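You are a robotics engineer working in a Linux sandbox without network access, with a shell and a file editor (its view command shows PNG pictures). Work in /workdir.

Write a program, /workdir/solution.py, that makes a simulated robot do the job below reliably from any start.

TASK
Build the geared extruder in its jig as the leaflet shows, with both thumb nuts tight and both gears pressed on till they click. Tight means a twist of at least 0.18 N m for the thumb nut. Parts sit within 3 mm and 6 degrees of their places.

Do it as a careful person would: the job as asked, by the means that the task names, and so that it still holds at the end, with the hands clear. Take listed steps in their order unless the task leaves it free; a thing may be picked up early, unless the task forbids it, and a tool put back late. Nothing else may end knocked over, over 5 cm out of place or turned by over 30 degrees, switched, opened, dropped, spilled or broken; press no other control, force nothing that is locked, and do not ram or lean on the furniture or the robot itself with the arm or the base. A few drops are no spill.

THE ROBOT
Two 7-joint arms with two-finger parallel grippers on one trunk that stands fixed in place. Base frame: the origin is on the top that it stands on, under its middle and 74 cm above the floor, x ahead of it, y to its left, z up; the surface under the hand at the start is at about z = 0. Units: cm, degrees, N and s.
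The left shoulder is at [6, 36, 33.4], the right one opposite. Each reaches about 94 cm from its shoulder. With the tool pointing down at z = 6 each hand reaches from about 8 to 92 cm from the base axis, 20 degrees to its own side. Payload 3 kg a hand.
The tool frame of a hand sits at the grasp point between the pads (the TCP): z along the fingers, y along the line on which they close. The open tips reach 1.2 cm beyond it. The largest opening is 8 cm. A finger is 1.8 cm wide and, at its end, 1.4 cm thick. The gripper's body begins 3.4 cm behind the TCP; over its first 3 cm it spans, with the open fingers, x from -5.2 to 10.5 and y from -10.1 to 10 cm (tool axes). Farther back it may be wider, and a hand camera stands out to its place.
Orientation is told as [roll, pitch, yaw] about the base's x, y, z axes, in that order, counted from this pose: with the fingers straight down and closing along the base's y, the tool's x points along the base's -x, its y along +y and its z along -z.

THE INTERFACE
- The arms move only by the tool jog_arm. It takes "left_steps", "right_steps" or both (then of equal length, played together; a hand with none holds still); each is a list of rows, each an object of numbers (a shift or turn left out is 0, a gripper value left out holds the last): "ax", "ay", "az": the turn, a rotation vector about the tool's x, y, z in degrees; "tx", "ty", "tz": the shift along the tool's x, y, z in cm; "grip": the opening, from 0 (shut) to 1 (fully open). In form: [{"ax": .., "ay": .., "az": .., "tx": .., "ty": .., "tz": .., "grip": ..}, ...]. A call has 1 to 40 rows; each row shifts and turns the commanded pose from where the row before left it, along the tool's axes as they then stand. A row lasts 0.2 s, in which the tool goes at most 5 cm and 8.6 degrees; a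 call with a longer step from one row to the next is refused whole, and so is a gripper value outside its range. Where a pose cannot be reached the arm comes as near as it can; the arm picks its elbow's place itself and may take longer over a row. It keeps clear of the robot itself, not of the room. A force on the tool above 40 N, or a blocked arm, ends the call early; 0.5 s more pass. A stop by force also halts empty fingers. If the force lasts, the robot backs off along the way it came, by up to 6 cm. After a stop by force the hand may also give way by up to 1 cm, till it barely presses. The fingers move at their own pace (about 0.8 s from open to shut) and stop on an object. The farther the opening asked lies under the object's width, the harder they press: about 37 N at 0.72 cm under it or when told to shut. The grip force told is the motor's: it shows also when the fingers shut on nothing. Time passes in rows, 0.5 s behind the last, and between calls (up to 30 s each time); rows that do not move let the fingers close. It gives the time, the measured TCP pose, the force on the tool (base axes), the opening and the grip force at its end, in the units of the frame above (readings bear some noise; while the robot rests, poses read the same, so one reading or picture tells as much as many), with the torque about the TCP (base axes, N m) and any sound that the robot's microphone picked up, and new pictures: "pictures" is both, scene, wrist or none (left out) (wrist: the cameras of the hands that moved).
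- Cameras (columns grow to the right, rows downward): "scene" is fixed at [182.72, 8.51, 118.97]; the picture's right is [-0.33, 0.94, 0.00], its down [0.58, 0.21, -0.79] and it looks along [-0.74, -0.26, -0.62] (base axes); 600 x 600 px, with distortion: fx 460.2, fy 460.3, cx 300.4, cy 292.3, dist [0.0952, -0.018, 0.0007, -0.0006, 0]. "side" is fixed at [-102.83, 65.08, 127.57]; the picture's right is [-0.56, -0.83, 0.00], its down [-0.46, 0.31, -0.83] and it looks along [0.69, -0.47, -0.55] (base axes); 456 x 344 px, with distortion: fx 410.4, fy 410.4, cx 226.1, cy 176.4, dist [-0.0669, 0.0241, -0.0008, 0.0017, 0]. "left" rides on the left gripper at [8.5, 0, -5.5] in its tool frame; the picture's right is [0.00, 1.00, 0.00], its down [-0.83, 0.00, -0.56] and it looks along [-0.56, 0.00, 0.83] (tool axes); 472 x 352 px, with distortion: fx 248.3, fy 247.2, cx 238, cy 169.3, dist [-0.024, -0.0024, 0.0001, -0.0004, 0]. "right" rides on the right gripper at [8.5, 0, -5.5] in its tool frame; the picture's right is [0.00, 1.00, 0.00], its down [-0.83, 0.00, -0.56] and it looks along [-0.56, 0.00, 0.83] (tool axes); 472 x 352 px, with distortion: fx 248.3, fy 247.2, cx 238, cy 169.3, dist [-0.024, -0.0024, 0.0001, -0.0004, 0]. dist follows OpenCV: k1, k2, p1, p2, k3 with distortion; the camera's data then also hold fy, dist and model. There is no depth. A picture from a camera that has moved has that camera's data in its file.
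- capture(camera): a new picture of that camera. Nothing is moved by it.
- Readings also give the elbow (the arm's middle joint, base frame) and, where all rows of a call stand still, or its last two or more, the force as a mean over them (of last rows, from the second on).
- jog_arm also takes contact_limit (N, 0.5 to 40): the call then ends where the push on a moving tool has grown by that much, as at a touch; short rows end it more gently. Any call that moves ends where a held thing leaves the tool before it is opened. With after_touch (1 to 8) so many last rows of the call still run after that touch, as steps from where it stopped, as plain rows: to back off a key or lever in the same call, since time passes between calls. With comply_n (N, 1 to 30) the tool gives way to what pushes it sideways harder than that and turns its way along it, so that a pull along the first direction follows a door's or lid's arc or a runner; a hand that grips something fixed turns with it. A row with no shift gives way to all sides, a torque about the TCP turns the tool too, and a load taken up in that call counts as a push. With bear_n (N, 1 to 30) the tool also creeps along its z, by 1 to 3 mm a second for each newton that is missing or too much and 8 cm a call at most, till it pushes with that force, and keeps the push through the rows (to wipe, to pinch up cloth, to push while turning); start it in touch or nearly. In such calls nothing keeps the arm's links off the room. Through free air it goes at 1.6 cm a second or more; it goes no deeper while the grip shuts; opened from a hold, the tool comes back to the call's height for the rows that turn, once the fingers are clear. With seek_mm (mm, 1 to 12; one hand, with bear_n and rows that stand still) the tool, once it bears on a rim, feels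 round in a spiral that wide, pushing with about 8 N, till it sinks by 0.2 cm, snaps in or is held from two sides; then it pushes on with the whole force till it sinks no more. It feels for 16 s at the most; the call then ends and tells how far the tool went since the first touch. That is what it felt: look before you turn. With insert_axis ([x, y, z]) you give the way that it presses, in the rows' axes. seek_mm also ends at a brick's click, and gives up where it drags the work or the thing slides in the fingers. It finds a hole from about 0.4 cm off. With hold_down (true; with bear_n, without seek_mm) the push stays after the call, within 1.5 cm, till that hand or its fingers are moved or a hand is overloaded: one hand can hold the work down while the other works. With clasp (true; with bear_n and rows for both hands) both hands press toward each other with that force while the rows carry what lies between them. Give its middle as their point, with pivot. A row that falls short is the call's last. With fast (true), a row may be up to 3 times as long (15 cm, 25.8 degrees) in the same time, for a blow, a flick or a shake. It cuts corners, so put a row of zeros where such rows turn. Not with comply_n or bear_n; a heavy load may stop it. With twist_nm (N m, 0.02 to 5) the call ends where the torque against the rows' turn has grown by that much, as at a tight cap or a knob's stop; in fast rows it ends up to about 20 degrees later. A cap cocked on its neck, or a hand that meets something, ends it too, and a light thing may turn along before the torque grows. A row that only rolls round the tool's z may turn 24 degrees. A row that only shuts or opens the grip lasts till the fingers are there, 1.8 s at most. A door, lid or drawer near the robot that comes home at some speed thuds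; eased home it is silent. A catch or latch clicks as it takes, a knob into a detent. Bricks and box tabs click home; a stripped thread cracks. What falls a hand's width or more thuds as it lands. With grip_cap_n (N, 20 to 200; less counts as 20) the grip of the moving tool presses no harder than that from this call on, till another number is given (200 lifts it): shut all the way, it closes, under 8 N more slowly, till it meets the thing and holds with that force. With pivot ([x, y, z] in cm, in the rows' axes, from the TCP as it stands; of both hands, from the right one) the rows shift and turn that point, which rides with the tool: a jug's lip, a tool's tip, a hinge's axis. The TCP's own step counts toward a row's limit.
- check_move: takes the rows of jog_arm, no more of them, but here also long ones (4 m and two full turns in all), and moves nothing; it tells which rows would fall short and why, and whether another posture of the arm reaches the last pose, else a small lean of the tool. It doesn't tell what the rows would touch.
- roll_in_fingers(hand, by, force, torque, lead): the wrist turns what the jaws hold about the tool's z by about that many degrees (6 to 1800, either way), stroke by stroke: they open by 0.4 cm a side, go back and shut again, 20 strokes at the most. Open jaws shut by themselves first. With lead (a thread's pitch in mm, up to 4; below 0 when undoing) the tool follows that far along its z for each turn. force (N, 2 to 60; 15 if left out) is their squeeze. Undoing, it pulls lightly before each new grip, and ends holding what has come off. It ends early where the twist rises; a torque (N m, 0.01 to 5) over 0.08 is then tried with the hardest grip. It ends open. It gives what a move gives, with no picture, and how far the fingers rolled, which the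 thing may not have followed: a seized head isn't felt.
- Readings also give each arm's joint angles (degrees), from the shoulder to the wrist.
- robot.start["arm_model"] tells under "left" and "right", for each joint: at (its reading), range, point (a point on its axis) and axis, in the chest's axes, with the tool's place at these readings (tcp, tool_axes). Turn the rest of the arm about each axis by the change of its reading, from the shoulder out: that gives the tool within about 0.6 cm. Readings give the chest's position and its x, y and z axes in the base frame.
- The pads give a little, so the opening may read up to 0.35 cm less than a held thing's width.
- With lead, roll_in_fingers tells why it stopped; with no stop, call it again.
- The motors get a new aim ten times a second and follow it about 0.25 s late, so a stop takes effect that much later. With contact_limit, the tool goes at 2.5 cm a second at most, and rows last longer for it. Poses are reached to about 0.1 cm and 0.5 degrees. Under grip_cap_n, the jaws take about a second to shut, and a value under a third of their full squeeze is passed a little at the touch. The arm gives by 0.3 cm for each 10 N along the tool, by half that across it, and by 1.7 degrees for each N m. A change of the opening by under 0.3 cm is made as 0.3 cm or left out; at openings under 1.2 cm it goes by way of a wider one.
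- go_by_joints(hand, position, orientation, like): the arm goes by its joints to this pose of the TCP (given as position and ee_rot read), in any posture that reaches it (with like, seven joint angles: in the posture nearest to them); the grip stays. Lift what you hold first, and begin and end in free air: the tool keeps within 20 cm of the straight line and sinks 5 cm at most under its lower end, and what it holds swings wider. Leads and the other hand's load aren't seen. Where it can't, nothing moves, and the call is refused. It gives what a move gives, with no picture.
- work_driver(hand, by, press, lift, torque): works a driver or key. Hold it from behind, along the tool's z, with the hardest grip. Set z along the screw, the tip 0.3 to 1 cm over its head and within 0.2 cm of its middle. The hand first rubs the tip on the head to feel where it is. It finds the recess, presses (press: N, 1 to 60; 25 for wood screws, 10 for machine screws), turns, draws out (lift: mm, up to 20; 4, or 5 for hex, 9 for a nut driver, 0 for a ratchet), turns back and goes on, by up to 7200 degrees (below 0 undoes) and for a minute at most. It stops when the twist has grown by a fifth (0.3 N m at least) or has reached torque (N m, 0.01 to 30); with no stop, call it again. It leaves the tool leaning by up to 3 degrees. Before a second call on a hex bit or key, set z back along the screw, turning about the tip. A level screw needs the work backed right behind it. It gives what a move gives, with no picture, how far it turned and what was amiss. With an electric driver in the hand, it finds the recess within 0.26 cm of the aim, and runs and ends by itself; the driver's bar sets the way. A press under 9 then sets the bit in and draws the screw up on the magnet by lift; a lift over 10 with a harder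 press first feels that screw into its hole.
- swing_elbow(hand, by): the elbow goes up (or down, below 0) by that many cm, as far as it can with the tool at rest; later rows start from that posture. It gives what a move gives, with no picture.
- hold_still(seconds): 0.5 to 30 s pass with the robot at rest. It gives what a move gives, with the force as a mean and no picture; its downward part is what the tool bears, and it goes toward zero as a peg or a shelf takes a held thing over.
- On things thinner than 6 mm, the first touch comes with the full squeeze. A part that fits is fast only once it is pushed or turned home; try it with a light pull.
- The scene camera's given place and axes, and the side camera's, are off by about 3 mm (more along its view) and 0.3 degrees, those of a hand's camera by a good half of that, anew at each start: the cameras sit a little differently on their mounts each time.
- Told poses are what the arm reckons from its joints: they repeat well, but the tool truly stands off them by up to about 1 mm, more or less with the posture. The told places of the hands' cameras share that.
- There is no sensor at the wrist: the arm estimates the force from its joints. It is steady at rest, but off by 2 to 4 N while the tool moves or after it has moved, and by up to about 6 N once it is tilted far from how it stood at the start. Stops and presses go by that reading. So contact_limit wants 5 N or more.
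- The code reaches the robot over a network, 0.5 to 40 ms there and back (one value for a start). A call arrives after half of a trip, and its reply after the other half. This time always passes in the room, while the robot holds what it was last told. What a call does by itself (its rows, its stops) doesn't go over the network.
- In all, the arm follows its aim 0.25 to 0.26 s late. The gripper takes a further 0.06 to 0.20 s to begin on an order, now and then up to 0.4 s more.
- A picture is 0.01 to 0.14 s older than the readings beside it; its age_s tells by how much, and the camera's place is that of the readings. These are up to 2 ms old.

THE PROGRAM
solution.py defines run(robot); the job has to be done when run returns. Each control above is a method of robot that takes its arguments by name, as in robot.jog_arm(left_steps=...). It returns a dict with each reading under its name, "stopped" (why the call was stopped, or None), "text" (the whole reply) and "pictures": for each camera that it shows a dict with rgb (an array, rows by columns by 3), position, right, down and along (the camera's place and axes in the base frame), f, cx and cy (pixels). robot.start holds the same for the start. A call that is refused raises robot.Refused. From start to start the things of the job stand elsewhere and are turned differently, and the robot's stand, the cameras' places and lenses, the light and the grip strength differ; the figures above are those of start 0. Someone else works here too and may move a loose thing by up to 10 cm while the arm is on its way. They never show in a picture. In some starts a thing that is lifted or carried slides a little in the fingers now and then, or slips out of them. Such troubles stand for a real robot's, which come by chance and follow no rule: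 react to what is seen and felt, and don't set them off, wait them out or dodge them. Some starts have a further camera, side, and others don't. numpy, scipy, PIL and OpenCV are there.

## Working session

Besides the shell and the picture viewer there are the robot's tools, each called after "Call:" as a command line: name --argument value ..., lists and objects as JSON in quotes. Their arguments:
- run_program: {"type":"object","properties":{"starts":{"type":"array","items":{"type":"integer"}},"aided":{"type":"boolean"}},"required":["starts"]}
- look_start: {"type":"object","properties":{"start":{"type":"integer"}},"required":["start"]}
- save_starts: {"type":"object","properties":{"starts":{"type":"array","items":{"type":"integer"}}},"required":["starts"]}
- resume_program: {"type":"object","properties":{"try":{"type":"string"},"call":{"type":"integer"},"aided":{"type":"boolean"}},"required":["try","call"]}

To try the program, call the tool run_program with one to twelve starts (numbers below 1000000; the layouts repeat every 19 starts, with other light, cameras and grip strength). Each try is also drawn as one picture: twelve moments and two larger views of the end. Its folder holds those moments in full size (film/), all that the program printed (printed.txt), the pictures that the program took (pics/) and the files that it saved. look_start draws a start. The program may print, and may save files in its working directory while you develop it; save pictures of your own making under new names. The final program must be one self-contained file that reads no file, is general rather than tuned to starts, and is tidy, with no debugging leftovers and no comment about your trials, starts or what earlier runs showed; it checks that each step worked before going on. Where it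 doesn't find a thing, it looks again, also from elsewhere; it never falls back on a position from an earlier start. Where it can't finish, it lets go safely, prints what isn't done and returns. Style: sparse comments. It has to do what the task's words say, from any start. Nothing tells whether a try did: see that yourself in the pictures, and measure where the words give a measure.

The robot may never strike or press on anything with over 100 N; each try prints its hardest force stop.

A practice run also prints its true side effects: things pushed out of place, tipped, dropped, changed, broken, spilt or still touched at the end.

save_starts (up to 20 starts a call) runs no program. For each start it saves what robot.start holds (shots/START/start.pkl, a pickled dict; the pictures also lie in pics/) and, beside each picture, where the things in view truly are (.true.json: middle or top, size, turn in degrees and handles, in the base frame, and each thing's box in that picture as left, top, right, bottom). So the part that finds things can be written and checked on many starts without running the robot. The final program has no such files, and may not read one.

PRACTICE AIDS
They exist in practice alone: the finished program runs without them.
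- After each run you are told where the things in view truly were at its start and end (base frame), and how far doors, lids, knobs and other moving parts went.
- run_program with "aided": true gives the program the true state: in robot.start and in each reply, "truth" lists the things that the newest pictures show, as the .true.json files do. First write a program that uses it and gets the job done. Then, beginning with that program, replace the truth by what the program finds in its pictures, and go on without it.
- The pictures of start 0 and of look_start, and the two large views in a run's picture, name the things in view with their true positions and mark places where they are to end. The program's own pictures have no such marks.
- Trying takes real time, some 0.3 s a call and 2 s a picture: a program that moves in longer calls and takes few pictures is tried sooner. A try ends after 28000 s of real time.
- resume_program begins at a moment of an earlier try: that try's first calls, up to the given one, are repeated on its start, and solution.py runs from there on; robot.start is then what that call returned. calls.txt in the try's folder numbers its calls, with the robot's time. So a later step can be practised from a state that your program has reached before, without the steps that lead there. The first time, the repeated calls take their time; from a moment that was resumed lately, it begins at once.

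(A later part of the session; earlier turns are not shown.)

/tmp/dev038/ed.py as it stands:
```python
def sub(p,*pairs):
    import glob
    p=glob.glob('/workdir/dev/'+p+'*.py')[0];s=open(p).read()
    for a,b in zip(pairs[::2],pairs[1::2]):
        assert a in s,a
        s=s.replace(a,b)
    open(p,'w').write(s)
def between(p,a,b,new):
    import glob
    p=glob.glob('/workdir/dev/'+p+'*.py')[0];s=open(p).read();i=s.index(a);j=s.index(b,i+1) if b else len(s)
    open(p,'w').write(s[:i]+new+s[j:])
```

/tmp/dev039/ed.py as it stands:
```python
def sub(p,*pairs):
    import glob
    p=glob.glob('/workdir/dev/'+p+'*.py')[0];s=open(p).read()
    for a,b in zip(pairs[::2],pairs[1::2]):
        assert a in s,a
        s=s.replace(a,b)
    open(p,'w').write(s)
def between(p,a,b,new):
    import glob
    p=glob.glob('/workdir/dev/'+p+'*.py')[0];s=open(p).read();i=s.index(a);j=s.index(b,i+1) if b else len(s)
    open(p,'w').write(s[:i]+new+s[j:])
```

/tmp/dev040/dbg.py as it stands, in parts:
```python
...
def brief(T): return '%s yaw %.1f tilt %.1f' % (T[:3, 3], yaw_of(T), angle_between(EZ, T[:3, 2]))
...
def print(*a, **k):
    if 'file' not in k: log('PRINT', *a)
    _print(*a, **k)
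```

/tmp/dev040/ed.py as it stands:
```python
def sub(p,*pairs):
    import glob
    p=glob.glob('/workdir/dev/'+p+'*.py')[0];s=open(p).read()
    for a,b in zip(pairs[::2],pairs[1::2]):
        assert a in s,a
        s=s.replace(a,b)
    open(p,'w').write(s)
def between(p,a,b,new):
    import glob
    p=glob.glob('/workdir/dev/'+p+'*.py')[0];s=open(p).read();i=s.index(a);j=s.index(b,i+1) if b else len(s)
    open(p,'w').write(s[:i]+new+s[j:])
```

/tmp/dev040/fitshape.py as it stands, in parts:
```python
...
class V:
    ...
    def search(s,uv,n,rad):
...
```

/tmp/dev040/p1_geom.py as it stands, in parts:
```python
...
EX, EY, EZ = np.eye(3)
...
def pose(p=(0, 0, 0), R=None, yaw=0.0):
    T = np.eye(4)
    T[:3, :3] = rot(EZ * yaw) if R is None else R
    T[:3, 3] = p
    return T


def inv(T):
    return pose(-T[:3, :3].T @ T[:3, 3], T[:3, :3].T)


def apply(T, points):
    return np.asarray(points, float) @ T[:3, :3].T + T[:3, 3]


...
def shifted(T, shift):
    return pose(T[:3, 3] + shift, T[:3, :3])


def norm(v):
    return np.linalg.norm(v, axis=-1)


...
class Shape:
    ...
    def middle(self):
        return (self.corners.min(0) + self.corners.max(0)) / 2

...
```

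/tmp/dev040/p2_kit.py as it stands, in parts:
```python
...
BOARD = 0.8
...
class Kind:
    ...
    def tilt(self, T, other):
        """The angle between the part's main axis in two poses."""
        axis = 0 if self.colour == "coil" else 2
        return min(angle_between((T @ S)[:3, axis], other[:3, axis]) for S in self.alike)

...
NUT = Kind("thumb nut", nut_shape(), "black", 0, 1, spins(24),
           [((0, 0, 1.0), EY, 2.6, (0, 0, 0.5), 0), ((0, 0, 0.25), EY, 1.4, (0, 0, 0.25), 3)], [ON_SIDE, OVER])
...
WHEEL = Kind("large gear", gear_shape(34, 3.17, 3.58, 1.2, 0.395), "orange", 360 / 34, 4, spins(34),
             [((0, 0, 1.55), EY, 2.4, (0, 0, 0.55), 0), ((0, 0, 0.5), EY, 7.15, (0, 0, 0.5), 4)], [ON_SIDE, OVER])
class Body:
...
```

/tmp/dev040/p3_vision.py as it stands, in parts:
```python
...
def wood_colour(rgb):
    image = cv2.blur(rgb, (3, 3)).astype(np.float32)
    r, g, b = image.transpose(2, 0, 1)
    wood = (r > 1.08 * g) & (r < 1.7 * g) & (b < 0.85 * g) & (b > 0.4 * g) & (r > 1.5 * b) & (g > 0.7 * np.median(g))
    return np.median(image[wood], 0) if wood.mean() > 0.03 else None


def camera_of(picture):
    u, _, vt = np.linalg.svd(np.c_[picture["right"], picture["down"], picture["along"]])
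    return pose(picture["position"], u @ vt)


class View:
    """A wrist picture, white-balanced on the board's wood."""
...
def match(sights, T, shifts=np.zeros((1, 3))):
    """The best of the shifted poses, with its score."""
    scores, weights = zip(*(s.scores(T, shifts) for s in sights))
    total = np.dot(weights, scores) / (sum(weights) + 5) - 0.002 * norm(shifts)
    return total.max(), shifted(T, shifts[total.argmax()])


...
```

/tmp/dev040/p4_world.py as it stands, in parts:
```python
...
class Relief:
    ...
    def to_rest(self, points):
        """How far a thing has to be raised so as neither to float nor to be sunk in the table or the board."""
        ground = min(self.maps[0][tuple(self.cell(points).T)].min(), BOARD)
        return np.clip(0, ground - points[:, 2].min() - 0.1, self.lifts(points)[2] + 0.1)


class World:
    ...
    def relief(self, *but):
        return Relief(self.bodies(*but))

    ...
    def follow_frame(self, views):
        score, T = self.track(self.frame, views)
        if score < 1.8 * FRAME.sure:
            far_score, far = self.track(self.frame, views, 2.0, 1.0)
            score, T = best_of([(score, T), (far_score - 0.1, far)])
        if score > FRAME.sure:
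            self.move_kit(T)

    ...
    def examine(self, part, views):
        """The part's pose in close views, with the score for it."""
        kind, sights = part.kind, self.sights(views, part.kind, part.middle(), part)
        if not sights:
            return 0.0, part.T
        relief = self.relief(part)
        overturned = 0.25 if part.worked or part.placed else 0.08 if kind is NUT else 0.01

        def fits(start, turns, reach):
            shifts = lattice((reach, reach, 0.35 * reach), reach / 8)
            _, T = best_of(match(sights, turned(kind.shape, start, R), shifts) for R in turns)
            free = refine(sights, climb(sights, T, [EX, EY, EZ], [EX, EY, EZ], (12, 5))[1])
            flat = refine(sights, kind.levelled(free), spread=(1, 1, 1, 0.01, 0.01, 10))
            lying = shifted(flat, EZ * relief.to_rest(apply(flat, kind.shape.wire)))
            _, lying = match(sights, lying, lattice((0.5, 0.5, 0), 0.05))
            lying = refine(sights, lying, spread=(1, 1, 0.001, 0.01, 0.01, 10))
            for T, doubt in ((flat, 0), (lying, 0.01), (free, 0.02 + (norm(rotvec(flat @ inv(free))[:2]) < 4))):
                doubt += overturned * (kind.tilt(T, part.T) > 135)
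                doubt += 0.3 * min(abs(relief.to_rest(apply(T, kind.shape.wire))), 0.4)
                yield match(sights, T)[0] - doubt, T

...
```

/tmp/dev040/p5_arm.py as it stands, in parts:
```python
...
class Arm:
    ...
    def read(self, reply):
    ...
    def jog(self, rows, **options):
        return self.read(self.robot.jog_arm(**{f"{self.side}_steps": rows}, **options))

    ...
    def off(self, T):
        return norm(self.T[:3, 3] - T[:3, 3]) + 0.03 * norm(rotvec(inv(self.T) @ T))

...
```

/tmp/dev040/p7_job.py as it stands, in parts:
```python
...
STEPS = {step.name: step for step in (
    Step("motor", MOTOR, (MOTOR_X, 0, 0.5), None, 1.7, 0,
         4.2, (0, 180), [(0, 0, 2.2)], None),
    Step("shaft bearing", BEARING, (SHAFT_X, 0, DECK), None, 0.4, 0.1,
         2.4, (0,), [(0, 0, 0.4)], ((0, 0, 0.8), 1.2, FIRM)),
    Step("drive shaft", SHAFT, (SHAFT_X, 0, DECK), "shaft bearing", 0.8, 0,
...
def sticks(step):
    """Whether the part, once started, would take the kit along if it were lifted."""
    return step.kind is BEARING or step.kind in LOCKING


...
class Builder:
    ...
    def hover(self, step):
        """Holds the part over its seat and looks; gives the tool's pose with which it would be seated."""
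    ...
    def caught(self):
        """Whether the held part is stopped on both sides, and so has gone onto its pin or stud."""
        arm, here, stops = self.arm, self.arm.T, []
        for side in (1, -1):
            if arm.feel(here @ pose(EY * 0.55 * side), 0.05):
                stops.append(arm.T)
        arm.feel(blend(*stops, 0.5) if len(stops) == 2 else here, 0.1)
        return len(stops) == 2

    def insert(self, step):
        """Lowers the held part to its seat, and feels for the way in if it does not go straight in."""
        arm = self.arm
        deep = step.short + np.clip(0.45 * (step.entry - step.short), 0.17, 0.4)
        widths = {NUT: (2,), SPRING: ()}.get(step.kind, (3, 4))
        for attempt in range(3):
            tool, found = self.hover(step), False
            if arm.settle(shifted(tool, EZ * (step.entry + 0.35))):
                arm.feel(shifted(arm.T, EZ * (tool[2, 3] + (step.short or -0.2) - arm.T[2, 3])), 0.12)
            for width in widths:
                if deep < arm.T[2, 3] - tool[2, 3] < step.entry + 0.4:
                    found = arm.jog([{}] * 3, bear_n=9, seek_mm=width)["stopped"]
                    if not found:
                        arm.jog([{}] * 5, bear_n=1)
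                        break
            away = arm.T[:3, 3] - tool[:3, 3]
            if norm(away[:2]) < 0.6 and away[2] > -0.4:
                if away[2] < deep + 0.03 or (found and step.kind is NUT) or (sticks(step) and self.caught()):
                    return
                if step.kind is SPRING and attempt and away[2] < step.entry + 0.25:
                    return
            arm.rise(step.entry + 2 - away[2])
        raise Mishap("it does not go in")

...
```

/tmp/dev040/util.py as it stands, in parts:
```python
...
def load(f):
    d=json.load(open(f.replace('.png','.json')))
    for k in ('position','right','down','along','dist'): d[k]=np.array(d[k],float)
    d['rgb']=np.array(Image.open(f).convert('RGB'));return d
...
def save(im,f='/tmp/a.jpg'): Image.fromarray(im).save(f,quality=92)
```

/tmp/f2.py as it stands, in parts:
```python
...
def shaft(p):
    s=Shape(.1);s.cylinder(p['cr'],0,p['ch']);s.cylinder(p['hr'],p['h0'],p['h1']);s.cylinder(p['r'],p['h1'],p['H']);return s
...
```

```bash
cd /workdir; python3 - <<'E'
import glob,numpy as np,cv2,json
from PIL import Image
fs=sorted([f for f in glob.glob('runs/040_start126/pics/*.png') if '/000_' not in f],key=lambda f:int(f.split('/')[-1].split('_')[0]))
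ims=[]
for f in fs:
    n=int(f.split('/')[-1].split('_')[0])
    if not 370<=n<=510: continue
    j=json.load(open(f[:-3]+'json'));p=np.array(j['position']);R=np.c_[j['right'],j['down'],j['along']]
    z=R@np.array([0,-0.56,0.83]);x=R@np.array([0,-0.83,-0.56]);tcp=p-8.5*x+5.5*z
    print(f.split('/')[-1][:-4],tcp.round(2),'z',z.round(2),'x',x.round(2))
    im=cv2.resize(np.array(Image.open(f).convert('RGB')),(283,211),interpolation=cv2.INTER_AREA);cv2.putText(im,str(n),(3,14),0,.5,(255,255,255),1);ims.append(im)
ims=ims[:25]
while len(ims)%5: ims.append(0*ims[0])
Image.fromarray(np.vstack([np.hstack(ims[i:i+5]) for i in range(0,len(ims),5)])).save('/tmp/a.jpg',quality=88)
E
```

```text
391_right [41.49  6.34 13.63] z [ 0. -0. -1.] x [-0.5  -0.87 -0.  ]
393_right [40.91  6.23 13.59] z [-0.  0. -1.] x [ 0.77 -0.64 -0.  ]
396_left [ 48.02 -15.93   7.74] z [-0. -0. -1.] x [-0.5   0.87 -0.  ]
398_left [ 47.63 -15.81   7.85] z [ 0. -0. -1.] x [ 0.77  0.65 -0.  ]
400_left [ 47.93 -15.51   5.33] z [-0.   -0.01 -1.  ] x [ 0.08  1.   -0.01]
407_left [ 47.9  -15.54   5.22] z [-0.01  0.   -1.  ] x [0.08 1.   0.  ]
409_left [54.51  5.98  9.81] z [ 0.01 -0.   -1.  ] x [-0.57 -0.82 -0.  ]
419_left [54.39  5.95 10.13] z [-0.  0. -1.] x [-0.57 -0.82  0.  ]
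427_left [54.42  6.    9.88] z [-0.08 -0.12 -0.99] x [-0.56 -0.81  0.14]
440_right [58.57 -4.67  7.85] z [ 0.  0. -1.] x [-0.76 -0.65 -0.  ]
442_right [58.11 -4.6   7.93] z [-0.  0. -1.] x [ 0.5  -0.87 -0.  ]
445_right [ 58.5 -10.   20.9] z [-0.34 -0.   -0.94] x [-0.94 -0.    0.34]
447_right [5.848e+01 1.000e-02 2.093e+01] z [-0.34  0.   -0.94] x [-0.94 -0.    0.34]
449_right [55.76 -4.96  7.88] z [-0. -0. -1.] x [-1. -0.  0.]
451_right [55.28 -4.11  8.53] z [-0.01  0.01 -1.  ] x [-0.17 -0.99 -0.01]
453_right [45.22  2.62 12.59] z [ 0.01 -0.01 -1.  ] x [ 0.18 -0.99  0.01]
455_right [45.76  2.84 13.33] z [-0. -0. -1.] x [-0.94 -0.35  0.  ]
457_right [43.62  3.23 10.3 ] z [ 0.  0. -1.] x [ 0.09 -1.   -0.  ]
464_right [43.6   3.25 10.29] z [-0.01  0.01 -1.  ] x [ 0.09 -1.   -0.01]
466_right [54.46  6.18 10.24] z [-0.11 -0.19 -0.98] x [-0.55 -0.81  0.22]
473_right [54.46  6.24  9.99] z [-0.2  -0.29 -0.94] x [-0.54 -0.77  0.35]
480_right [54.63  6.38  9.72] z [-0.39 -0.56 -0.73] x [-0.41 -0.6   0.69]
493_right [58.72 -5.11  7.89] z [-0.01  0.   -1.  ] x [-0.49 -0.87  0.  ]
495_right [58.09 -5.28  7.96] z [ 0. -0. -1.] x [ 0.77 -0.65  0.  ]
497_right [ 58.75 -10.6   20.88] z [-0.34  0.   -0.94] x [-0.94 -0.01  0.34]
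499_right [58.62 -0.51 20.84] z [-0.34 -0.01 -0.94] x [-0.94 -0.01  0.34]
501_right [ 54.11 -12.1    8.26] z [ 0. -0. -1.] x [-1. -0. -0.]
503_right [ 53.71 -11.7    8.13] z [ 0.  0. -1.] x [-0.17 -0.99 -0.  ]
509_right [22.04  6.97 21.08] z [-0.35  0.   -0.94] x [-0.94 -0.    0.35]
```

View /tmp/a.jpg

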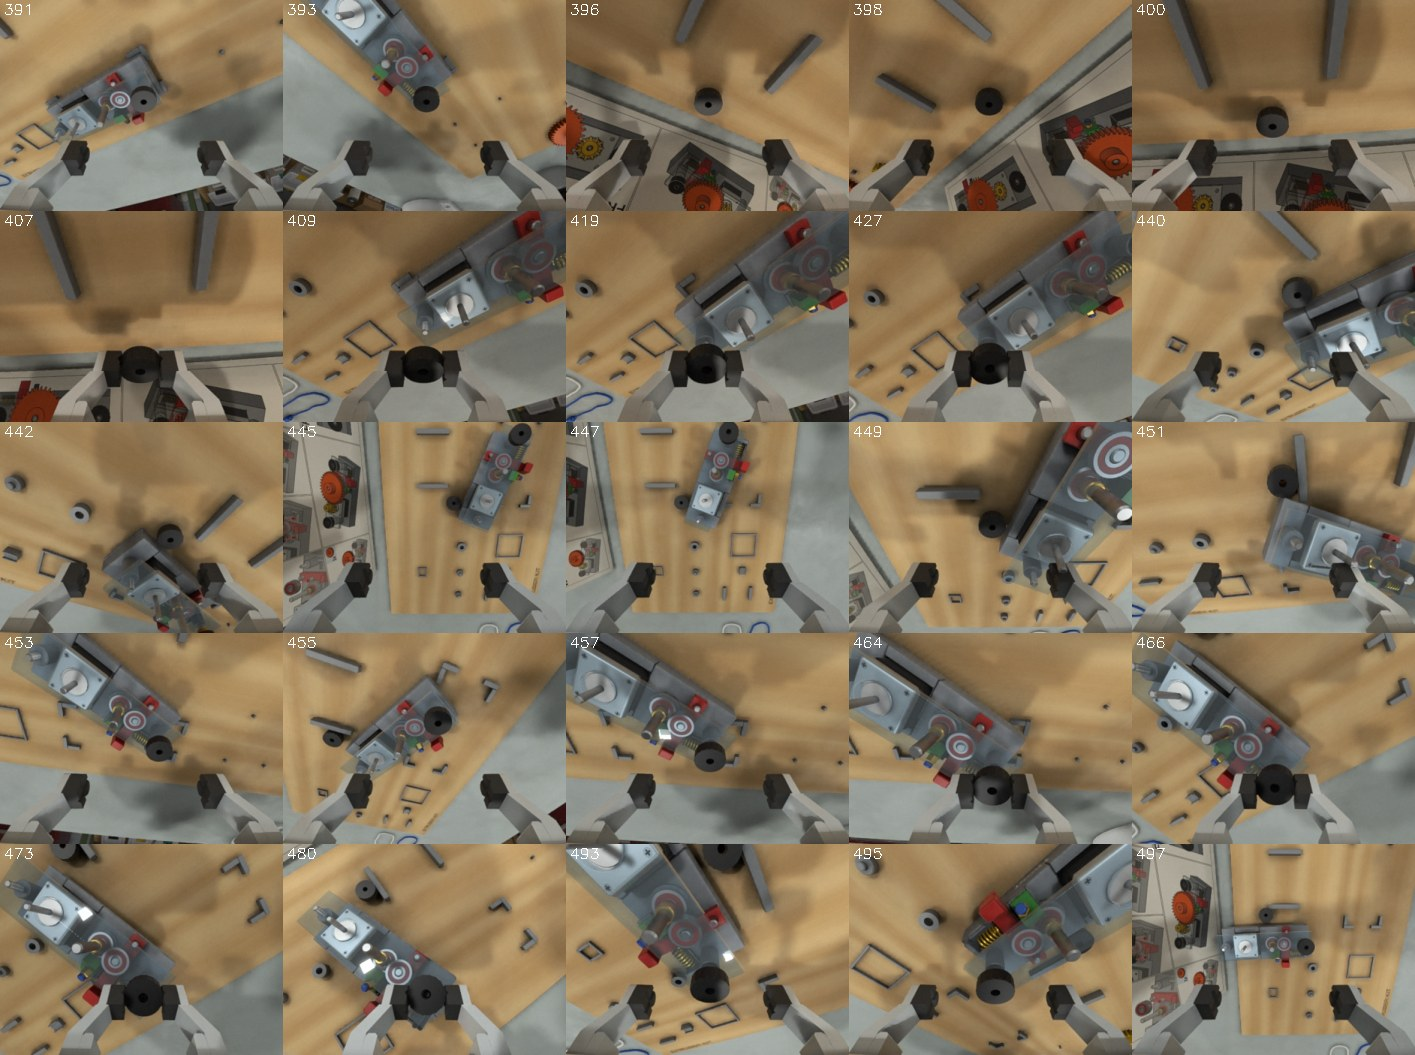

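```bash
cd /workdir && python3 - <<'E'
import glob
fs=sorted([int(f.split('/')[-1].split('_')[0]) for f in glob.glob('runs/040_start126/pics/*.png') if '/000_' not in f])
print([(n,n-i) for i,n in enumerate(fs) if 395<n<430])
E
sed -n '325,385p' runs/040_start126/calls.txt | awk '{printf "%s:%s(%.1f) ", $1,$2,$2-p; p=$2}'; echo; cat runs/040_start126/pics/409_left.json | head -40 | tr -d '\n ' ; echo; grep -h -B3 -A8 "seek_mm': 2" runs/038_start73/log.txt | cut -c1-300 | head -30
```

```text
[(396, 307), (398, 308), (400, 309), (407, 315), (409, 316), (419, 325), (427, 332)]
325:886.3(886.3) 326:888.5(2.2) 327:892.0(3.5) 328:893.8(1.8) 329:898.0(4.2) 330:899.7(1.7) 331:903.3(3.6) 332:905.4(2.1) 333:908.8(3.4) 334:910.5(1.7) 335:914.3(3.8) 336:916.0(1.7) 337:919.6(3.6) 338:920.9(1.3) 339:924.0(3.1) 340:926.0(2.0) 341:927.1(1.1) 342:929.5(2.4) 343:930.8(1.3) 344:932.9(2.1) 345:933.6(0.7) 346:937.2(3.6) 347:937.9(0.7) 348:951.4(13.5) 349:957.0(5.6) 350:957.7(0.7) 351:961.0(3.3) 352:961.8(0.8) 353:967.1(5.3) 354:967.8(0.7) 355:969.9(2.1) 356:971.8(1.9) 357:973.8(2.0) 358:975.0(1.2) 359:977.3(2.3) 360:978.0(0.7) 361:985.4(7.4) 362:986.1(0.7) 363:990.8(4.7) 364:993.1(2.3) 365:1010.1(17.0) 366:1011.6(1.5) 367:1015.2(3.6) 368:1019.4(4.2) 369:1020.9(1.5) 370:1022.9(2.0) 371:1024.3(1.4) 372:1025.0(0.7) 373:1031.1(6.1) 374:1034.7(3.6) 375:1038.7(4.0) 376:1040.5(1.8) 377:1042.0(1.5) 378:1042.8(0.8) 379:1043.6(0.8) 380:1045.4(1.8) 381:1049.0(3.6) 382:1054.5(5.5) 383:1056.9(2.4) 384:1057.6(0.7) 385:1059.8(2.2) 
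{"position":[49.63,-1.01,15.29],"right":[-0.8229,0.5682,-0.0072],"down":[0.4669,0.6832,0.5616],"along":[0.3239,0.4588,-0.8274],"f":248.3,"cx":238.0,"cy":169.3,"fy":247.2,"dist":[-0.024,-0.0024,0.0001,-0.0004,0],"model":"radial","age_s":0.024}
[313 794] track frame 0.48 moved [-0.07 -0.09 -0.] -0.1
[314 798] settle [2 -1 4 3]
[315 799] TOUCH p [41.04 5.83 7.87] F [0.8 0.0 1.0] Tz -0.2 gap 2.34
[316 816] {'bear_n': 9 'seek_mm': 2} {' since the first touch': [0.01 0.09 -0.02]} p [41.06 5.96 7.86] F [2.7 1.9 -0.7] Tz -0.11 gap 2.34
[317 818] {'bear_n': 1} p [41.06 5.96 7.86] F [2.7 1.4 1.7] Tz -0.1 gap 2.34
[317 818] >> caught
[318 820] TOUCH p [41.05 5.96 7.86] F [0.5 0.6 0.5] Tz -0.1 gap 2.34
[319 822] TOUCH p [41.05 5.93 7.86] F [-0.2 1.1 0.4] Tz -0.08 gap 2.34
[320 823] inserted None at [-0.04 0.06 0.57] yaw 0.6 tilt 0.2
[328 839] track frame 0.47 moved [-0.03 0.03 0.] -0.1
[328 839] examine thumb nut 0.57 [41.12 5.97 6.4] yaw -126.7 tilt 0.0 | true [41.1 6.0 7.1] yaw -82.0 tilt 0 err [0.02 -0.03 0.05]
[328 839] MISFIT [0.03 0.6 0.] kit [-6.5 0.01 5.6] yaw -127.0 tilt 0.0
--
[391 1032] track frame 0.56 moved [0. -0. -0.] -0.1
[392 1039] settle [-6 -2 -1 1]
[393 1040] TOUCH p [54.21 5.92 7.92] F [1.1 -0.5 1.0] Tz -0.11 gap 2.47
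[394 1049] {'bear_n': 9 'seek_mm': 2} SANK {' since the first touch': [0.01 -0.03 0.01]} p [54.22 5.89 7.92] F [0.8 2.0 0.1] Tz -0.08 gap 2.47
[394 1049] inserted None at [0.02 -0.02 0.63] yaw -1.5 tilt 0.5
[402 1065] track frame 0.47 moved [0.03 0.02 -0.] -0.0
[402 1065] examine thumb nut 0.75 [54.24 5.95 6.39] yaw 0.0 tilt 0.0 | true [54.3 5.9 7.1] yaw -50.0 tilt 0 err [-0.06 0.05 0.04]
[402 1065] MISFIT [0.01 0.6 0.] kit [6.61 -0.01 5.6] yaw 0.1 tilt 0.0
[402 1065] >> tighten
[405 1075] settle [-2 2 -1 2]
[406 1077] settle [-1 -1 9 2]
[408 1082] {'twist_nm': 0.25} STOP:stopped in row 6 (right hand): the torque grew by the amount asked; the commanded pose is now the measured one p [54.28 5.92 7.85] F [1.2 -0.6 0.7] Tz -0.11 gap 2.39
```

```bash
cd /workdir && grep -h "seek_mm': 2" runs/03[0248]_start*/log.txt | sed -E "s/^\[[0-9 ]*\] //; s/ p \[.*//; s/[0-9]+\.[0-9]+/N/g" | sort | uniq -c | sort -rn | cut -c1-330 | head; grep -c "caught" runs/03[0248]_start*/log.txt | grep -v ":0"; cat dev/hooks.py | head -70
```

```text
     13 {'bear_n': 9 'seek_mm': 2} SANK {' since the first touch': [-N -N N]}
      8 {'bear_n': 9 'seek_mm': 2} {' since the first touch': [N -N -N]}
      6 {'bear_n': 9 'seek_mm': 2} SANK {' since the first touch': [N N N]}
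      5 {'bear_n': 9 'seek_mm': 2} SANK {' since the first touch': [-N N N]}
      5 {'bear_n': 9 'seek_mm': 2} SANK {' since the first touch': [-N N -N]}
      4 {'bear_n': 9 'seek_mm': 2} {' since the first touch': [N N -N]}
      4 {'bear_n': 9 'seek_mm': 2} {' since the first touch': [-N N -N]}
      3 {'bear_n': 9 'seek_mm': 2} {' since the first touch': [N N N]}
      2 {'bear_n': 9 'seek_mm': 2} SANK {' since the first touch': [N N -N]}
      2 {'bear_n': 9 'seek_mm': 2} SANK {' since the first touch': [N -N N]}
runs/030_start22/log.txt:1
runs/030_start24/log.txt:2
runs/030_start31/log.txt:1
runs/030_start36/log.txt:1
runs/032_start40/log.txt:1
runs/032_start45/log.txt:2
runs/032_start47/log.txt:2
runs/032_start51/log.txt:1
runs/032_start52/log.txt:1
runs/032_start61/log.txt:1
runs/038_start73/log.txt:1
runs/038_start74/log.txt:1
runs/038_start75/log.txt:1
runs/038_start77/log.txt:1
runs/038_start78/log.txt:2
runs/038_start79/log.txt:1
runs/038_start80/log.txt:1
runs/038_start85/log.txt:1
@hook(Builder, '__init__')
def _(orig, b, robot): orig(b, robot); D['b'] = b
@hook(Arm, 'look')
def _(orig, a):
    v = orig(a); v.meta = (D.setdefault('pics', 0), a.T, a.gap, a.side, np.median(a.woods, 0)); D['pics'] += 1; return v
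def event(name, part, views):
    b = D['b']; EVENTS.append((name, b.world.parts.index(part) if part in b.world.parts else getattr(part, 'name', None), [v.meta for v in views], dump(b), D['truth']))
@hook(Builder, 'advance')
def _(orig, b, part, step):
    if b.entered(part, step): log('MISFIT', np.array(misfit(part, b.seat_of(step))), 'kit', brief(inv(b.world.frame.T) @ part.T))
    return orig(b, part, step)
@hook(Builder, 'locate')
def _(orig, b, *a):
    keep(b); pickle.dump(EVENTS, open('events.pkl', 'wb'))
    if time.time() - D['t0'] > LIMIT: log('TIME LIMIT'); raise SystemExit
    return orig(b, *a)
for _n in ('press', 'tighten', 'square_idler', 'centre_spring', 'right_guide', 'recover', 'search', 'caught', 'set_down', 'nudge'):
    @hook(Builder, _n)
    def _(orig, b, *a, n=_n): log('>>', n); return orig(b, *a)
@hook(World, 'examine')
def _(orig, w, part, views):
    event('examine', part, views)
    sc, T = orig(w, part, views); log('examine', part.kind.name, '%.2f' % sc, brief(T), terr(part.kind, T)); snap('ex', views, [(part, T)]); return sc, T
@hook(World, 'spot')
def _(orig, w, kind, *a, **k):
    event('spot', kind, a[0]); sc, T = orig(w, kind, *a, **k); log('spot', kind.name, '%.2f' % sc, brief(T) if T is not None else None); return sc, T
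@hook(World, 'track')
def _(orig, w, body, views, *a, **k):
    event('track', body, views); sc, T = orig(w, body, views, *a, **k); log('track', body.kind.name, '%.2f' % sc, 'moved', T[:3, 3] - body.T[:3, 3], '%.1f' % yaw_of(T @ inv(body.T)))
    load = D['b'].arm.load
    snap('tr', views, ([(load, load.T)] if load else []) + [(body, T)]); return sc, T
@hook(Arm, 'feel')
def _(orig, a, T, *r):
    o = orig(a, T, *r); D.setdefault('errs', []).append(np.rint(np.r_[(a.T[:3, 3] - T[:3, 3]) * 100, norm(rotvec(a.T @ inv(T))) * 10]).astype(int).tolist()); return o
@hook(Arm, 'settle')
def _(orig, a, *r):
    D['errs'] = []; o = orig(a, *r); log('settle', *D['errs']); return o
@hook(Builder, 'calibrate')
def _(orig, b, *r):
    orig(b, *r); log('calibrated', b.arm.side, brief(b.world.frame.T), 'mount', b.arm.mount[:3, 3])
@hook(Builder, 'plan')
def _(orig, b, *a):
    p, g, rest = orig(b, *a)
    if p.arm is None: log('plan NONE'); return p, g, rest
    log('plan %.2f' % p.cost, p.arm.side, 'gap %.1f yaw %.0f lean %.0f' % (p.gap, yaw_of(p.pick[:3, :3] @ DOWN), lean_of(p.pick)), 'direct' if rest is None else 'tips %s via ' % apply(g, EZ * 1.2) + brief(rest)); return p, g, rest
@hook(Builder, 'check_load')
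def _(orig, b, view):
    a = b.arm; event('load', a.load, [view]); h = a.held; r = orig(b, view); p = a.load; m = p.shape.middle()
    log('load gap %.2f' % a.gap, 'score %.2f' % match(b.world.sights([view], p.kind, p.middle(), p), p.T)[0], 'change', apply(a.held, m) - apply(h, m), rotvec(a.held @ inv(h)), terr(p.kind, p.T)); snap('ld', [view], [(p, p.T)]); return r
@hook(Builder, 'insert')
def _(orig, b, step, *a):
    keep(b); r = orig(b, step, *a); log('inserted', r, 'at', brief(inv(b.seat_of(step)) @ b.arm.T @ b.arm.held)); return r
@hook(Builder, 'build')
def _(orig, b, step):
    D['order'] = D.get('order', -1) + 1
    if D['order'] < D.get('skip', 0): return
    if D['order'] >= STOP: raise SystemExit
    log('=== STEP', D['order'], step.name, 'real %.0f' % (time.time() - D['t0'])); return orig(b, step)
@hook(Builder, 'find_kit')
def _(orig, b):
    if STATE: restore(b, pickle.loads(zlib.decompress(base64.b64decode(STATE))))
    else: orig(b)
    if 'experiment' in globals(): experiment(b); raise SystemExit
for _n in ('build', 'find_kit'):
    @hook(Builder, _n)
    def _(orig, b, *a):
        try: return orig(b, *a)
        except Mishap: raise
        except Exception: traceback.print_exc(file=LOG); raise
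_run = run
```

```bash
cd /workdir && sed -n '313,338p' runs/040_start126/calls.txt | awk '{printf "%s:%s(%.1f) ", $1,$2,$2-p; p=$2}'; echo; python3 - <<'E'
import glob,re
for f in sorted(glob.glob('runs/03[0248]_start*/log.txt')):
    L=open(f).read().split('\n')
    for i,l in enumerate(L):
        if "'seek_mm': 2" in l:
            out=[]
            for k in L[i-1:i+8]:
                m=re.search(r'p \[(\S+) (\S+) (\S+)\]',k)
                if 'inserted' in k: out.append(k.split('at ')[1].split(' yaw')[0]);break
                if 'PRINT' in k or 'load gap' in k: out.append('!!'+k[:60]);break
                if m: out.append(('T' if 'TOUCH' in k else 'S' if 'SANK' in k else '-')+'%s,%s,%s'%m.groups())
            if len(out)>3 or '!!' in out[-1] or float(out[-1].strip('[]').split()[-1])>0.72: print(f[5:16],*out)
E
grep -h "inserted" runs/03[0248]_start*/log.txt | wc -l
```

```text
313:844.4(844.4) 314:846.1(1.7) 315:849.9(3.8) 316:852.5(2.6) 317:856.1(3.6) 318:858.2(2.1) 319:861.4(3.2) 320:869.9(8.5) 321:873.5(3.6) 322:876.0(2.5) 323:880.4(4.4) 324:882.5(2.1) 325:886.3(3.8) 326:888.5(2.2) 327:892.0(3.5) 328:893.8(1.8) 329:898.0(4.2) 330:899.7(1.7) 331:903.3(3.6) 332:905.4(2.1) 333:908.8(3.4) 334:910.5(1.7) 335:914.3(3.8) 336:916.0(1.7) 337:919.6(3.6) 338:920.9(1.3) 
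030_start22 T41.08,5.91,8.04 -41.09,5.89,8.02 -41.08,5.89,8.03 T41.06,5.89,8.02 T41.06,5.88,8.02 [-0.03 -0. 0.63]
030_start24 T41.32,6.09,8.0 -41.22,6.15,7.94 -41.21,6.15,7.94 T41.21,6.15,7.94 T41.25,6.07,7.94 [-0.06 0.02 0.6]
030_start24 T54.29,5.99,8.25 -54.36,5.96,8.22 -54.36,5.96,8.22 T54.28,5.97,8.23 T54.29,5.96,8.23 [0.02 -0.05 0.62]
030_start31 T41.34,6.01,7.93 -41.2,5.92,7.91 -41.21,5.93,7.91 T41.2,5.94,7.91 T41.2,5.94,7.91 [-0.15 -0.05 0.64]
030_start36 T54.3,5.97,7.97 -54.36,5.97,7.94 -54.36,5.97,7.94 T54.3,6.08,7.93 T54.3,6.07,7.93 [0.07 0.16 0.57]
032_start40 T54.28,5.93,7.96 -54.2,5.8,7.89 -54.21,5.81,7.9 T54.24,5.9,7.92 T54.24,5.9,7.92 [-0.01 -0.05 0.62]
032_start45 T41.11,6.08,7.9 -41.17,6.08,7.9 -41.14,6.01,7.9 T41.06,6.0,7.9 T41.07,5.99,7.9 [-0.08 -0.05 0.61]
032_start45 T54.28,6.03,8.75 -54.28,5.99,8.73 -54.28,5.92,8.77 T54.27,5.96,8.75 T54.28,5.97,8.74 [0. -0.04 0.65]
032_start47 T41.09,5.96,7.95 -41.14,5.99,7.9 -41.14,6.07,7.91 T41.14,6.06,7.9 T41.14,5.98,7.9 [0.03 -0.01 0.58]
032_start47 T54.18,6.04,7.9 -54.18,5.97,7.89 -54.18,5.97,7.89 T54.17,5.99,7.89 T54.18,5.97,7.89 [-0.03 -0.1 0.7]
032_start51 T36.16,5.98,7.88 -36.17,5.97,7.86 -36.16,5.96,7.86 T36.16,5.96,7.86 T36.16,5.96,7.86 [-0.03 -0.03 0.63]
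032_start52 T41.22,5.98,8.02 -41.2,5.98,7.98 -41.19,5.96,7.99 T41.19,5.96,7.99 T41.2,5.95,7.99 [-0.03 -0.09 0.69]
032_start61 T41.33,6.06,8.02 -41.34,6.05,8.0 -41.35,6.02,8.03 T41.33,6.08,7.99 T41.33,6.06,8.0 [0.01 -0.06 0.62]
038_start73 T41.04,5.83,7.87 -41.06,5.96,7.86 -41.06,5.96,7.86 T41.05,5.96,7.86 T41.05,5.93,7.86 [-0.04 0.06 0.57]
038_start74 T54.24,5.98,7.92 -54.26,6.1,7.9 -54.27,6.25,8.01 T54.23,6.33,8.04 T54.34,6.09,7.91 [0.12 0.27 0.67]
038_start75 T54.3,5.92,7.92 -54.36,6.01,7.92 -54.34,6.01,7.93 T54.25,6.03,7.94 T54.25,6.03,7.94 T54.26,6.04,7.94 [0.02 0.18 0.67]
038_start77 T54.24,5.9,7.94 -54.29,5.88,7.91 -54.31,5.82,7.95 T54.24,5.83,7.94 T54.24,5.82,7.94 [0.01 -0. 0.61]
038_start78 T41.11,5.89,8.03 -41.02,5.93,7.94 -41.02,5.92,7.94 T40.97,5.94,7.95 T40.99,5.89,7.94 [-0.17 0.04 0.66]
038_start78 T54.27,6.03,7.88 -54.28,6.09,7.86 -54.26,6.1,7.86 T54.26,6.1,7.86 T54.27,6.1,7.86 [-0. 0.15 0.6]
038_start79 T41.13,5.97,7.96 -41.13,5.99,7.95 -41.15,5.9,7.97 T41.15,5.89,7.98 T41.15,5.9,7.97 [0. -0.11 0.64]
038_start80 T54.19,5.89,7.93 -54.21,6.0,7.88 -54.22,6.03,7.9 T54.22,6.06,7.92 T54.25,6.01,7.89 [0.05 0.12 0.63]
038_start85 T54.25,5.86,7.91 -54.22,5.89,7.93 -54.22,5.9,7.93 T54.22,5.96,7.93 T54.23,5.95,7.93 [-0.02 0.1 0.61]
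386
```

```bash
cd /workdir && cat > /tmp/e.py <<'E'
exec(open('dev/ed.py').read())
sub('p7','''            tool, found = self.hover(step), False
''','''            tool = self.hover(step)
''')
sub('p7','''                    found = arm.jog([{}] * 3, bear_n=9, seek_mm=width)["stopped"]
                    if not found:
''','''                    if not arm.jog([{}] * 3, bear_n=9, seek_mm=width)["stopped"]:
''')
sub('p7','''            if norm(away[:2]) < 0.6 and away[2] > -0.4:
                if away[2] < deep + 0.03 or (found and step.kind is NUT) or (sticks(step) and self.caught()):
''','''            if step.kind is NUT and away[2] < step.entry + 0.4:  # its thread takes at a touch, and would lift the kit
                return
            if norm(away[:2]) < 0.6 and away[2] > -0.4:
                if away[2] < deep + 0.03 or (sticks(step) and self.caught()):
''')
sub('p7','has gone onto its pin or stud.','has gone onto its pin or shaft.')
E
python3 /tmp/e.py; sed -n '/    def insert/,/does not go in/p' dev/p7_job.py
python3 - <<'E'
import glob,re,collections
c=collections.Counter()
for f in sorted(glob.glob('runs/03[0248]_start*/log.txt')):
    L=open(f).read().split('\n');step=None
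    for i,l in enumerate(L):
        if '=== STEP' in l: step=re.search(r'STEP \d+ (.*) real',l)[1]
        if '>> caught' in l: c['caught',step]+=1
        if 'seek_mm' in l: c['seek',step]+=1
        if 'inserted' in l: c['ins',step]+=1
for k in sorted(c): print(k,c[k])
E
```

```text
    def insert(self, step):
        """Lowers the held part to its seat, and feels for the way in if it does not go straight in."""
        arm = self.arm
        deep = step.short + np.clip(0.45 * (step.entry - step.short), 0.17, 0.4)
        widths = {NUT: (2,), SPRING: ()}.get(step.kind, (3, 4))
        for attempt in range(3):
            tool = self.hover(step)
            if arm.settle(shifted(tool, EZ * (step.entry + 0.35))):
                arm.feel(shifted(arm.T, EZ * (tool[2, 3] + (step.short or -0.2) - arm.T[2, 3])), 0.12)
            for width in widths:
                if deep < arm.T[2, 3] - tool[2, 3] < step.entry + 0.4:
                    if not arm.jog([{}] * 3, bear_n=9, seek_mm=width)["stopped"]:
                        arm.jog([{}] * 5, bear_n=1)
                        break
            away = arm.T[:3, 3] - tool[:3, 3]
            if step.kind is NUT and away[2] < step.entry + 0.4:  # its thread takes at a touch, and would lift the kit
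                return
            if norm(away[:2]) < 0.6 and away[2] > -0.4:
                if away[2] < deep + 0.03 or (sticks(step) and self.caught()):
                    return
                if step.kind is SPRING and attempt and away[2] < step.entry + 0.25:
                    return
            arm.rise(step.entry + 2 - away[2])
        raise Mishap("it does not go in")
('caught', 'first thumb nut') 11
('caught', 'second thumb nut') 11
('ins', 'cover plate') 29
('ins', 'drive shaft') 38
('ins', 'filament guide') 32
('ins', 'first thumb nut') 29
('ins', 'idler arm') 33
('ins', 'idler bearing') 33
('ins', 'large gear') 32
('ins', 'motor') 36
('ins', 'second thumb nut') 29
('ins', 'shaft bearing') 35
('ins', 'small gear') 28
('ins', 'spring') 32
('seek', 'cover plate') 5
('seek', 'drive shaft') 10
('seek', 'filament guide') 3
('seek', 'first thumb nut') 29
('seek', 'idler arm') 5
('seek', 'idler bearing') 33
('seek', 'large gear') 10
('seek', 'motor') 4
('seek', 'second thumb nut') 29
('seek', 'shaft bearing') 19
('seek', 'small gear') 19
```

```bash
cd /workdir && cat > /tmp/e.py <<'E'
exec(open('dev/ed.py').read())
sub('p4','''        overturned = 0.25 if part.worked or part.placed else 0.08 if kind is NUT else 0.01

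''','''
        def doubt_of(T):
            stays = (part.worked or part.placed) and norm((apply(T, kind.shape.middle()) - part.middle())[:2]) < 0.8
            overturned = (0.25 if stays else 0.08 if kind is NUT else 0.01) * (kind.tilt(T, part.T) > 135)
            return overturned + 0.3 * min(abs(relief.to_rest(apply(T, kind.shape.wire))), 0.4)

''')
sub('p4','''                doubt += overturned * (kind.tilt(T, part.T) > 135)
                doubt += 0.3 * min(abs(relief.to_rest(apply(T, kind.shape.wire))), 0.4)
                yield match(sights, T)[0] - doubt, T''','''                yield match(sights, T)[0] - doubt - doubt_of(T), T''')
E
python3 /tmp/e.py; sed -n '/    def examine/,$p' dev/p4_world.py | head -28; cat > /tmp/v.py <<'E'
exec(open('/workdir/dev/off.py').read())
class R: start=pickle.load(open('/workdir/shots/0/start.pkl','rb'))
mount=Arm(R,'left').mount
def view(n):
    d=load(f'/workdir/runs/039_start119/pics/{n}_left.png');return View(d,camera_of(d)@inv(mount),8.0,mount,wood_colour(d['rgb']))
for pair in ((711,713),(772,774)):
    vs=[view(n) for n in pair];w=World(pose((47.75,6.0,BOARD)));w.follow_frame(vs)
    for s in STEPS.values():
        p=Body(s.kind,w.frame.T@pose(s.seat));w.parts.append(p)
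        if s.kind is not WHEEL: p.seat=pose(s.seat)
    p.T=shifted(p.T,EZ*0.2);p.placed=True;sc,T=w.examine(p,vs);print(pair,'%.3f'%sc,brief(T))
E
python3 /tmp/v.py; python3 dev/mk.py limit=20000; rm -rf /tmp/dev041; cp -r dev /tmp/dev041; grep -n "truth" dev/dbg.py | head -5
```

```text
    def examine(self, part, views):
        """The part's pose in close views, with the score for it."""
        kind, sights = part.kind, self.sights(views, part.kind, part.middle(), part)
        if not sights:
            return 0.0, part.T
        relief = self.relief(part)

        def doubt_of(T):
            stays = (part.worked or part.placed) and norm((apply(T, kind.shape.middle()) - part.middle())[:2]) < 0.8
            overturned = (0.25 if stays else 0.08 if kind is NUT else 0.01) * (kind.tilt(T, part.T) > 135)
            return overturned + 0.3 * min(abs(relief.to_rest(apply(T, kind.shape.wire))), 0.4)

        def fits(start, turns, reach):
            shifts = lattice((reach, reach, 0.35 * reach), reach / 8)
            _, T = best_of(match(sights, turned(kind.shape, start, R), shifts) for R in turns)
            free = refine(sights, climb(sights, T, [EX, EY, EZ], [EX, EY, EZ], (12, 5))[1])
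            flat = refine(sights, kind.levelled(free), spread=(1, 1, 1, 0.01, 0.01, 10))
            lying = shifted(flat, EZ * relief.to_rest(apply(flat, kind.shape.wire)))
            _, lying = match(sights, lying, lattice((0.5, 0.5, 0), 0.05))
            lying = refine(sights, lying, spread=(1, 1, 0.001, 0.01, 0.01, 10))
            for T, doubt in ((flat, 0), (lying, 0.01), (free, 0.02 + (norm(rotvec(flat @ inv(free))[:2]) < 4))):
                yield match(sights, T)[0] - doubt - doubt_of(T), T

        groups = [turns for turns in ([part.T[:3, :3]], kind.upright, kind.fallen) if turns]
        found = [fit for turns in groups for fit in fits(part.T, turns, 0.8)]
        score, T = best_of(found)
        if score < 2.2 * kind.sure:
            groups += [[rot(S[:3, 0] * lean) @ T[:3, :3] for S in spins(12)] for lean in (25, 50)]
(711, 713) 0.681 [46.42  6.02  6.27] yaw 12.0 tilt 0.0
(772, 774) 0.707 [46.35  6.09  6.28] yaw -11.5 tilt 0.0
2019 lines
loads; undefined: set()
7:D = dict(calls=0, truth={}, n=0, t0=time.time(), clock=0, b=None)
19:            tr = o.get('truth')
20:            if tr and o.get('pictures'): D['truth'] = tr['things'] if isinstance(tr, dict) else tr
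21:            known = ('stops so', 'stopped', 'text', 'clock', 'pictures', 'truth', 'chest', 'head')
48:    c = [t for t in D['truth'] if t['name'] == NM.get(kind.name, kind.name)]
```

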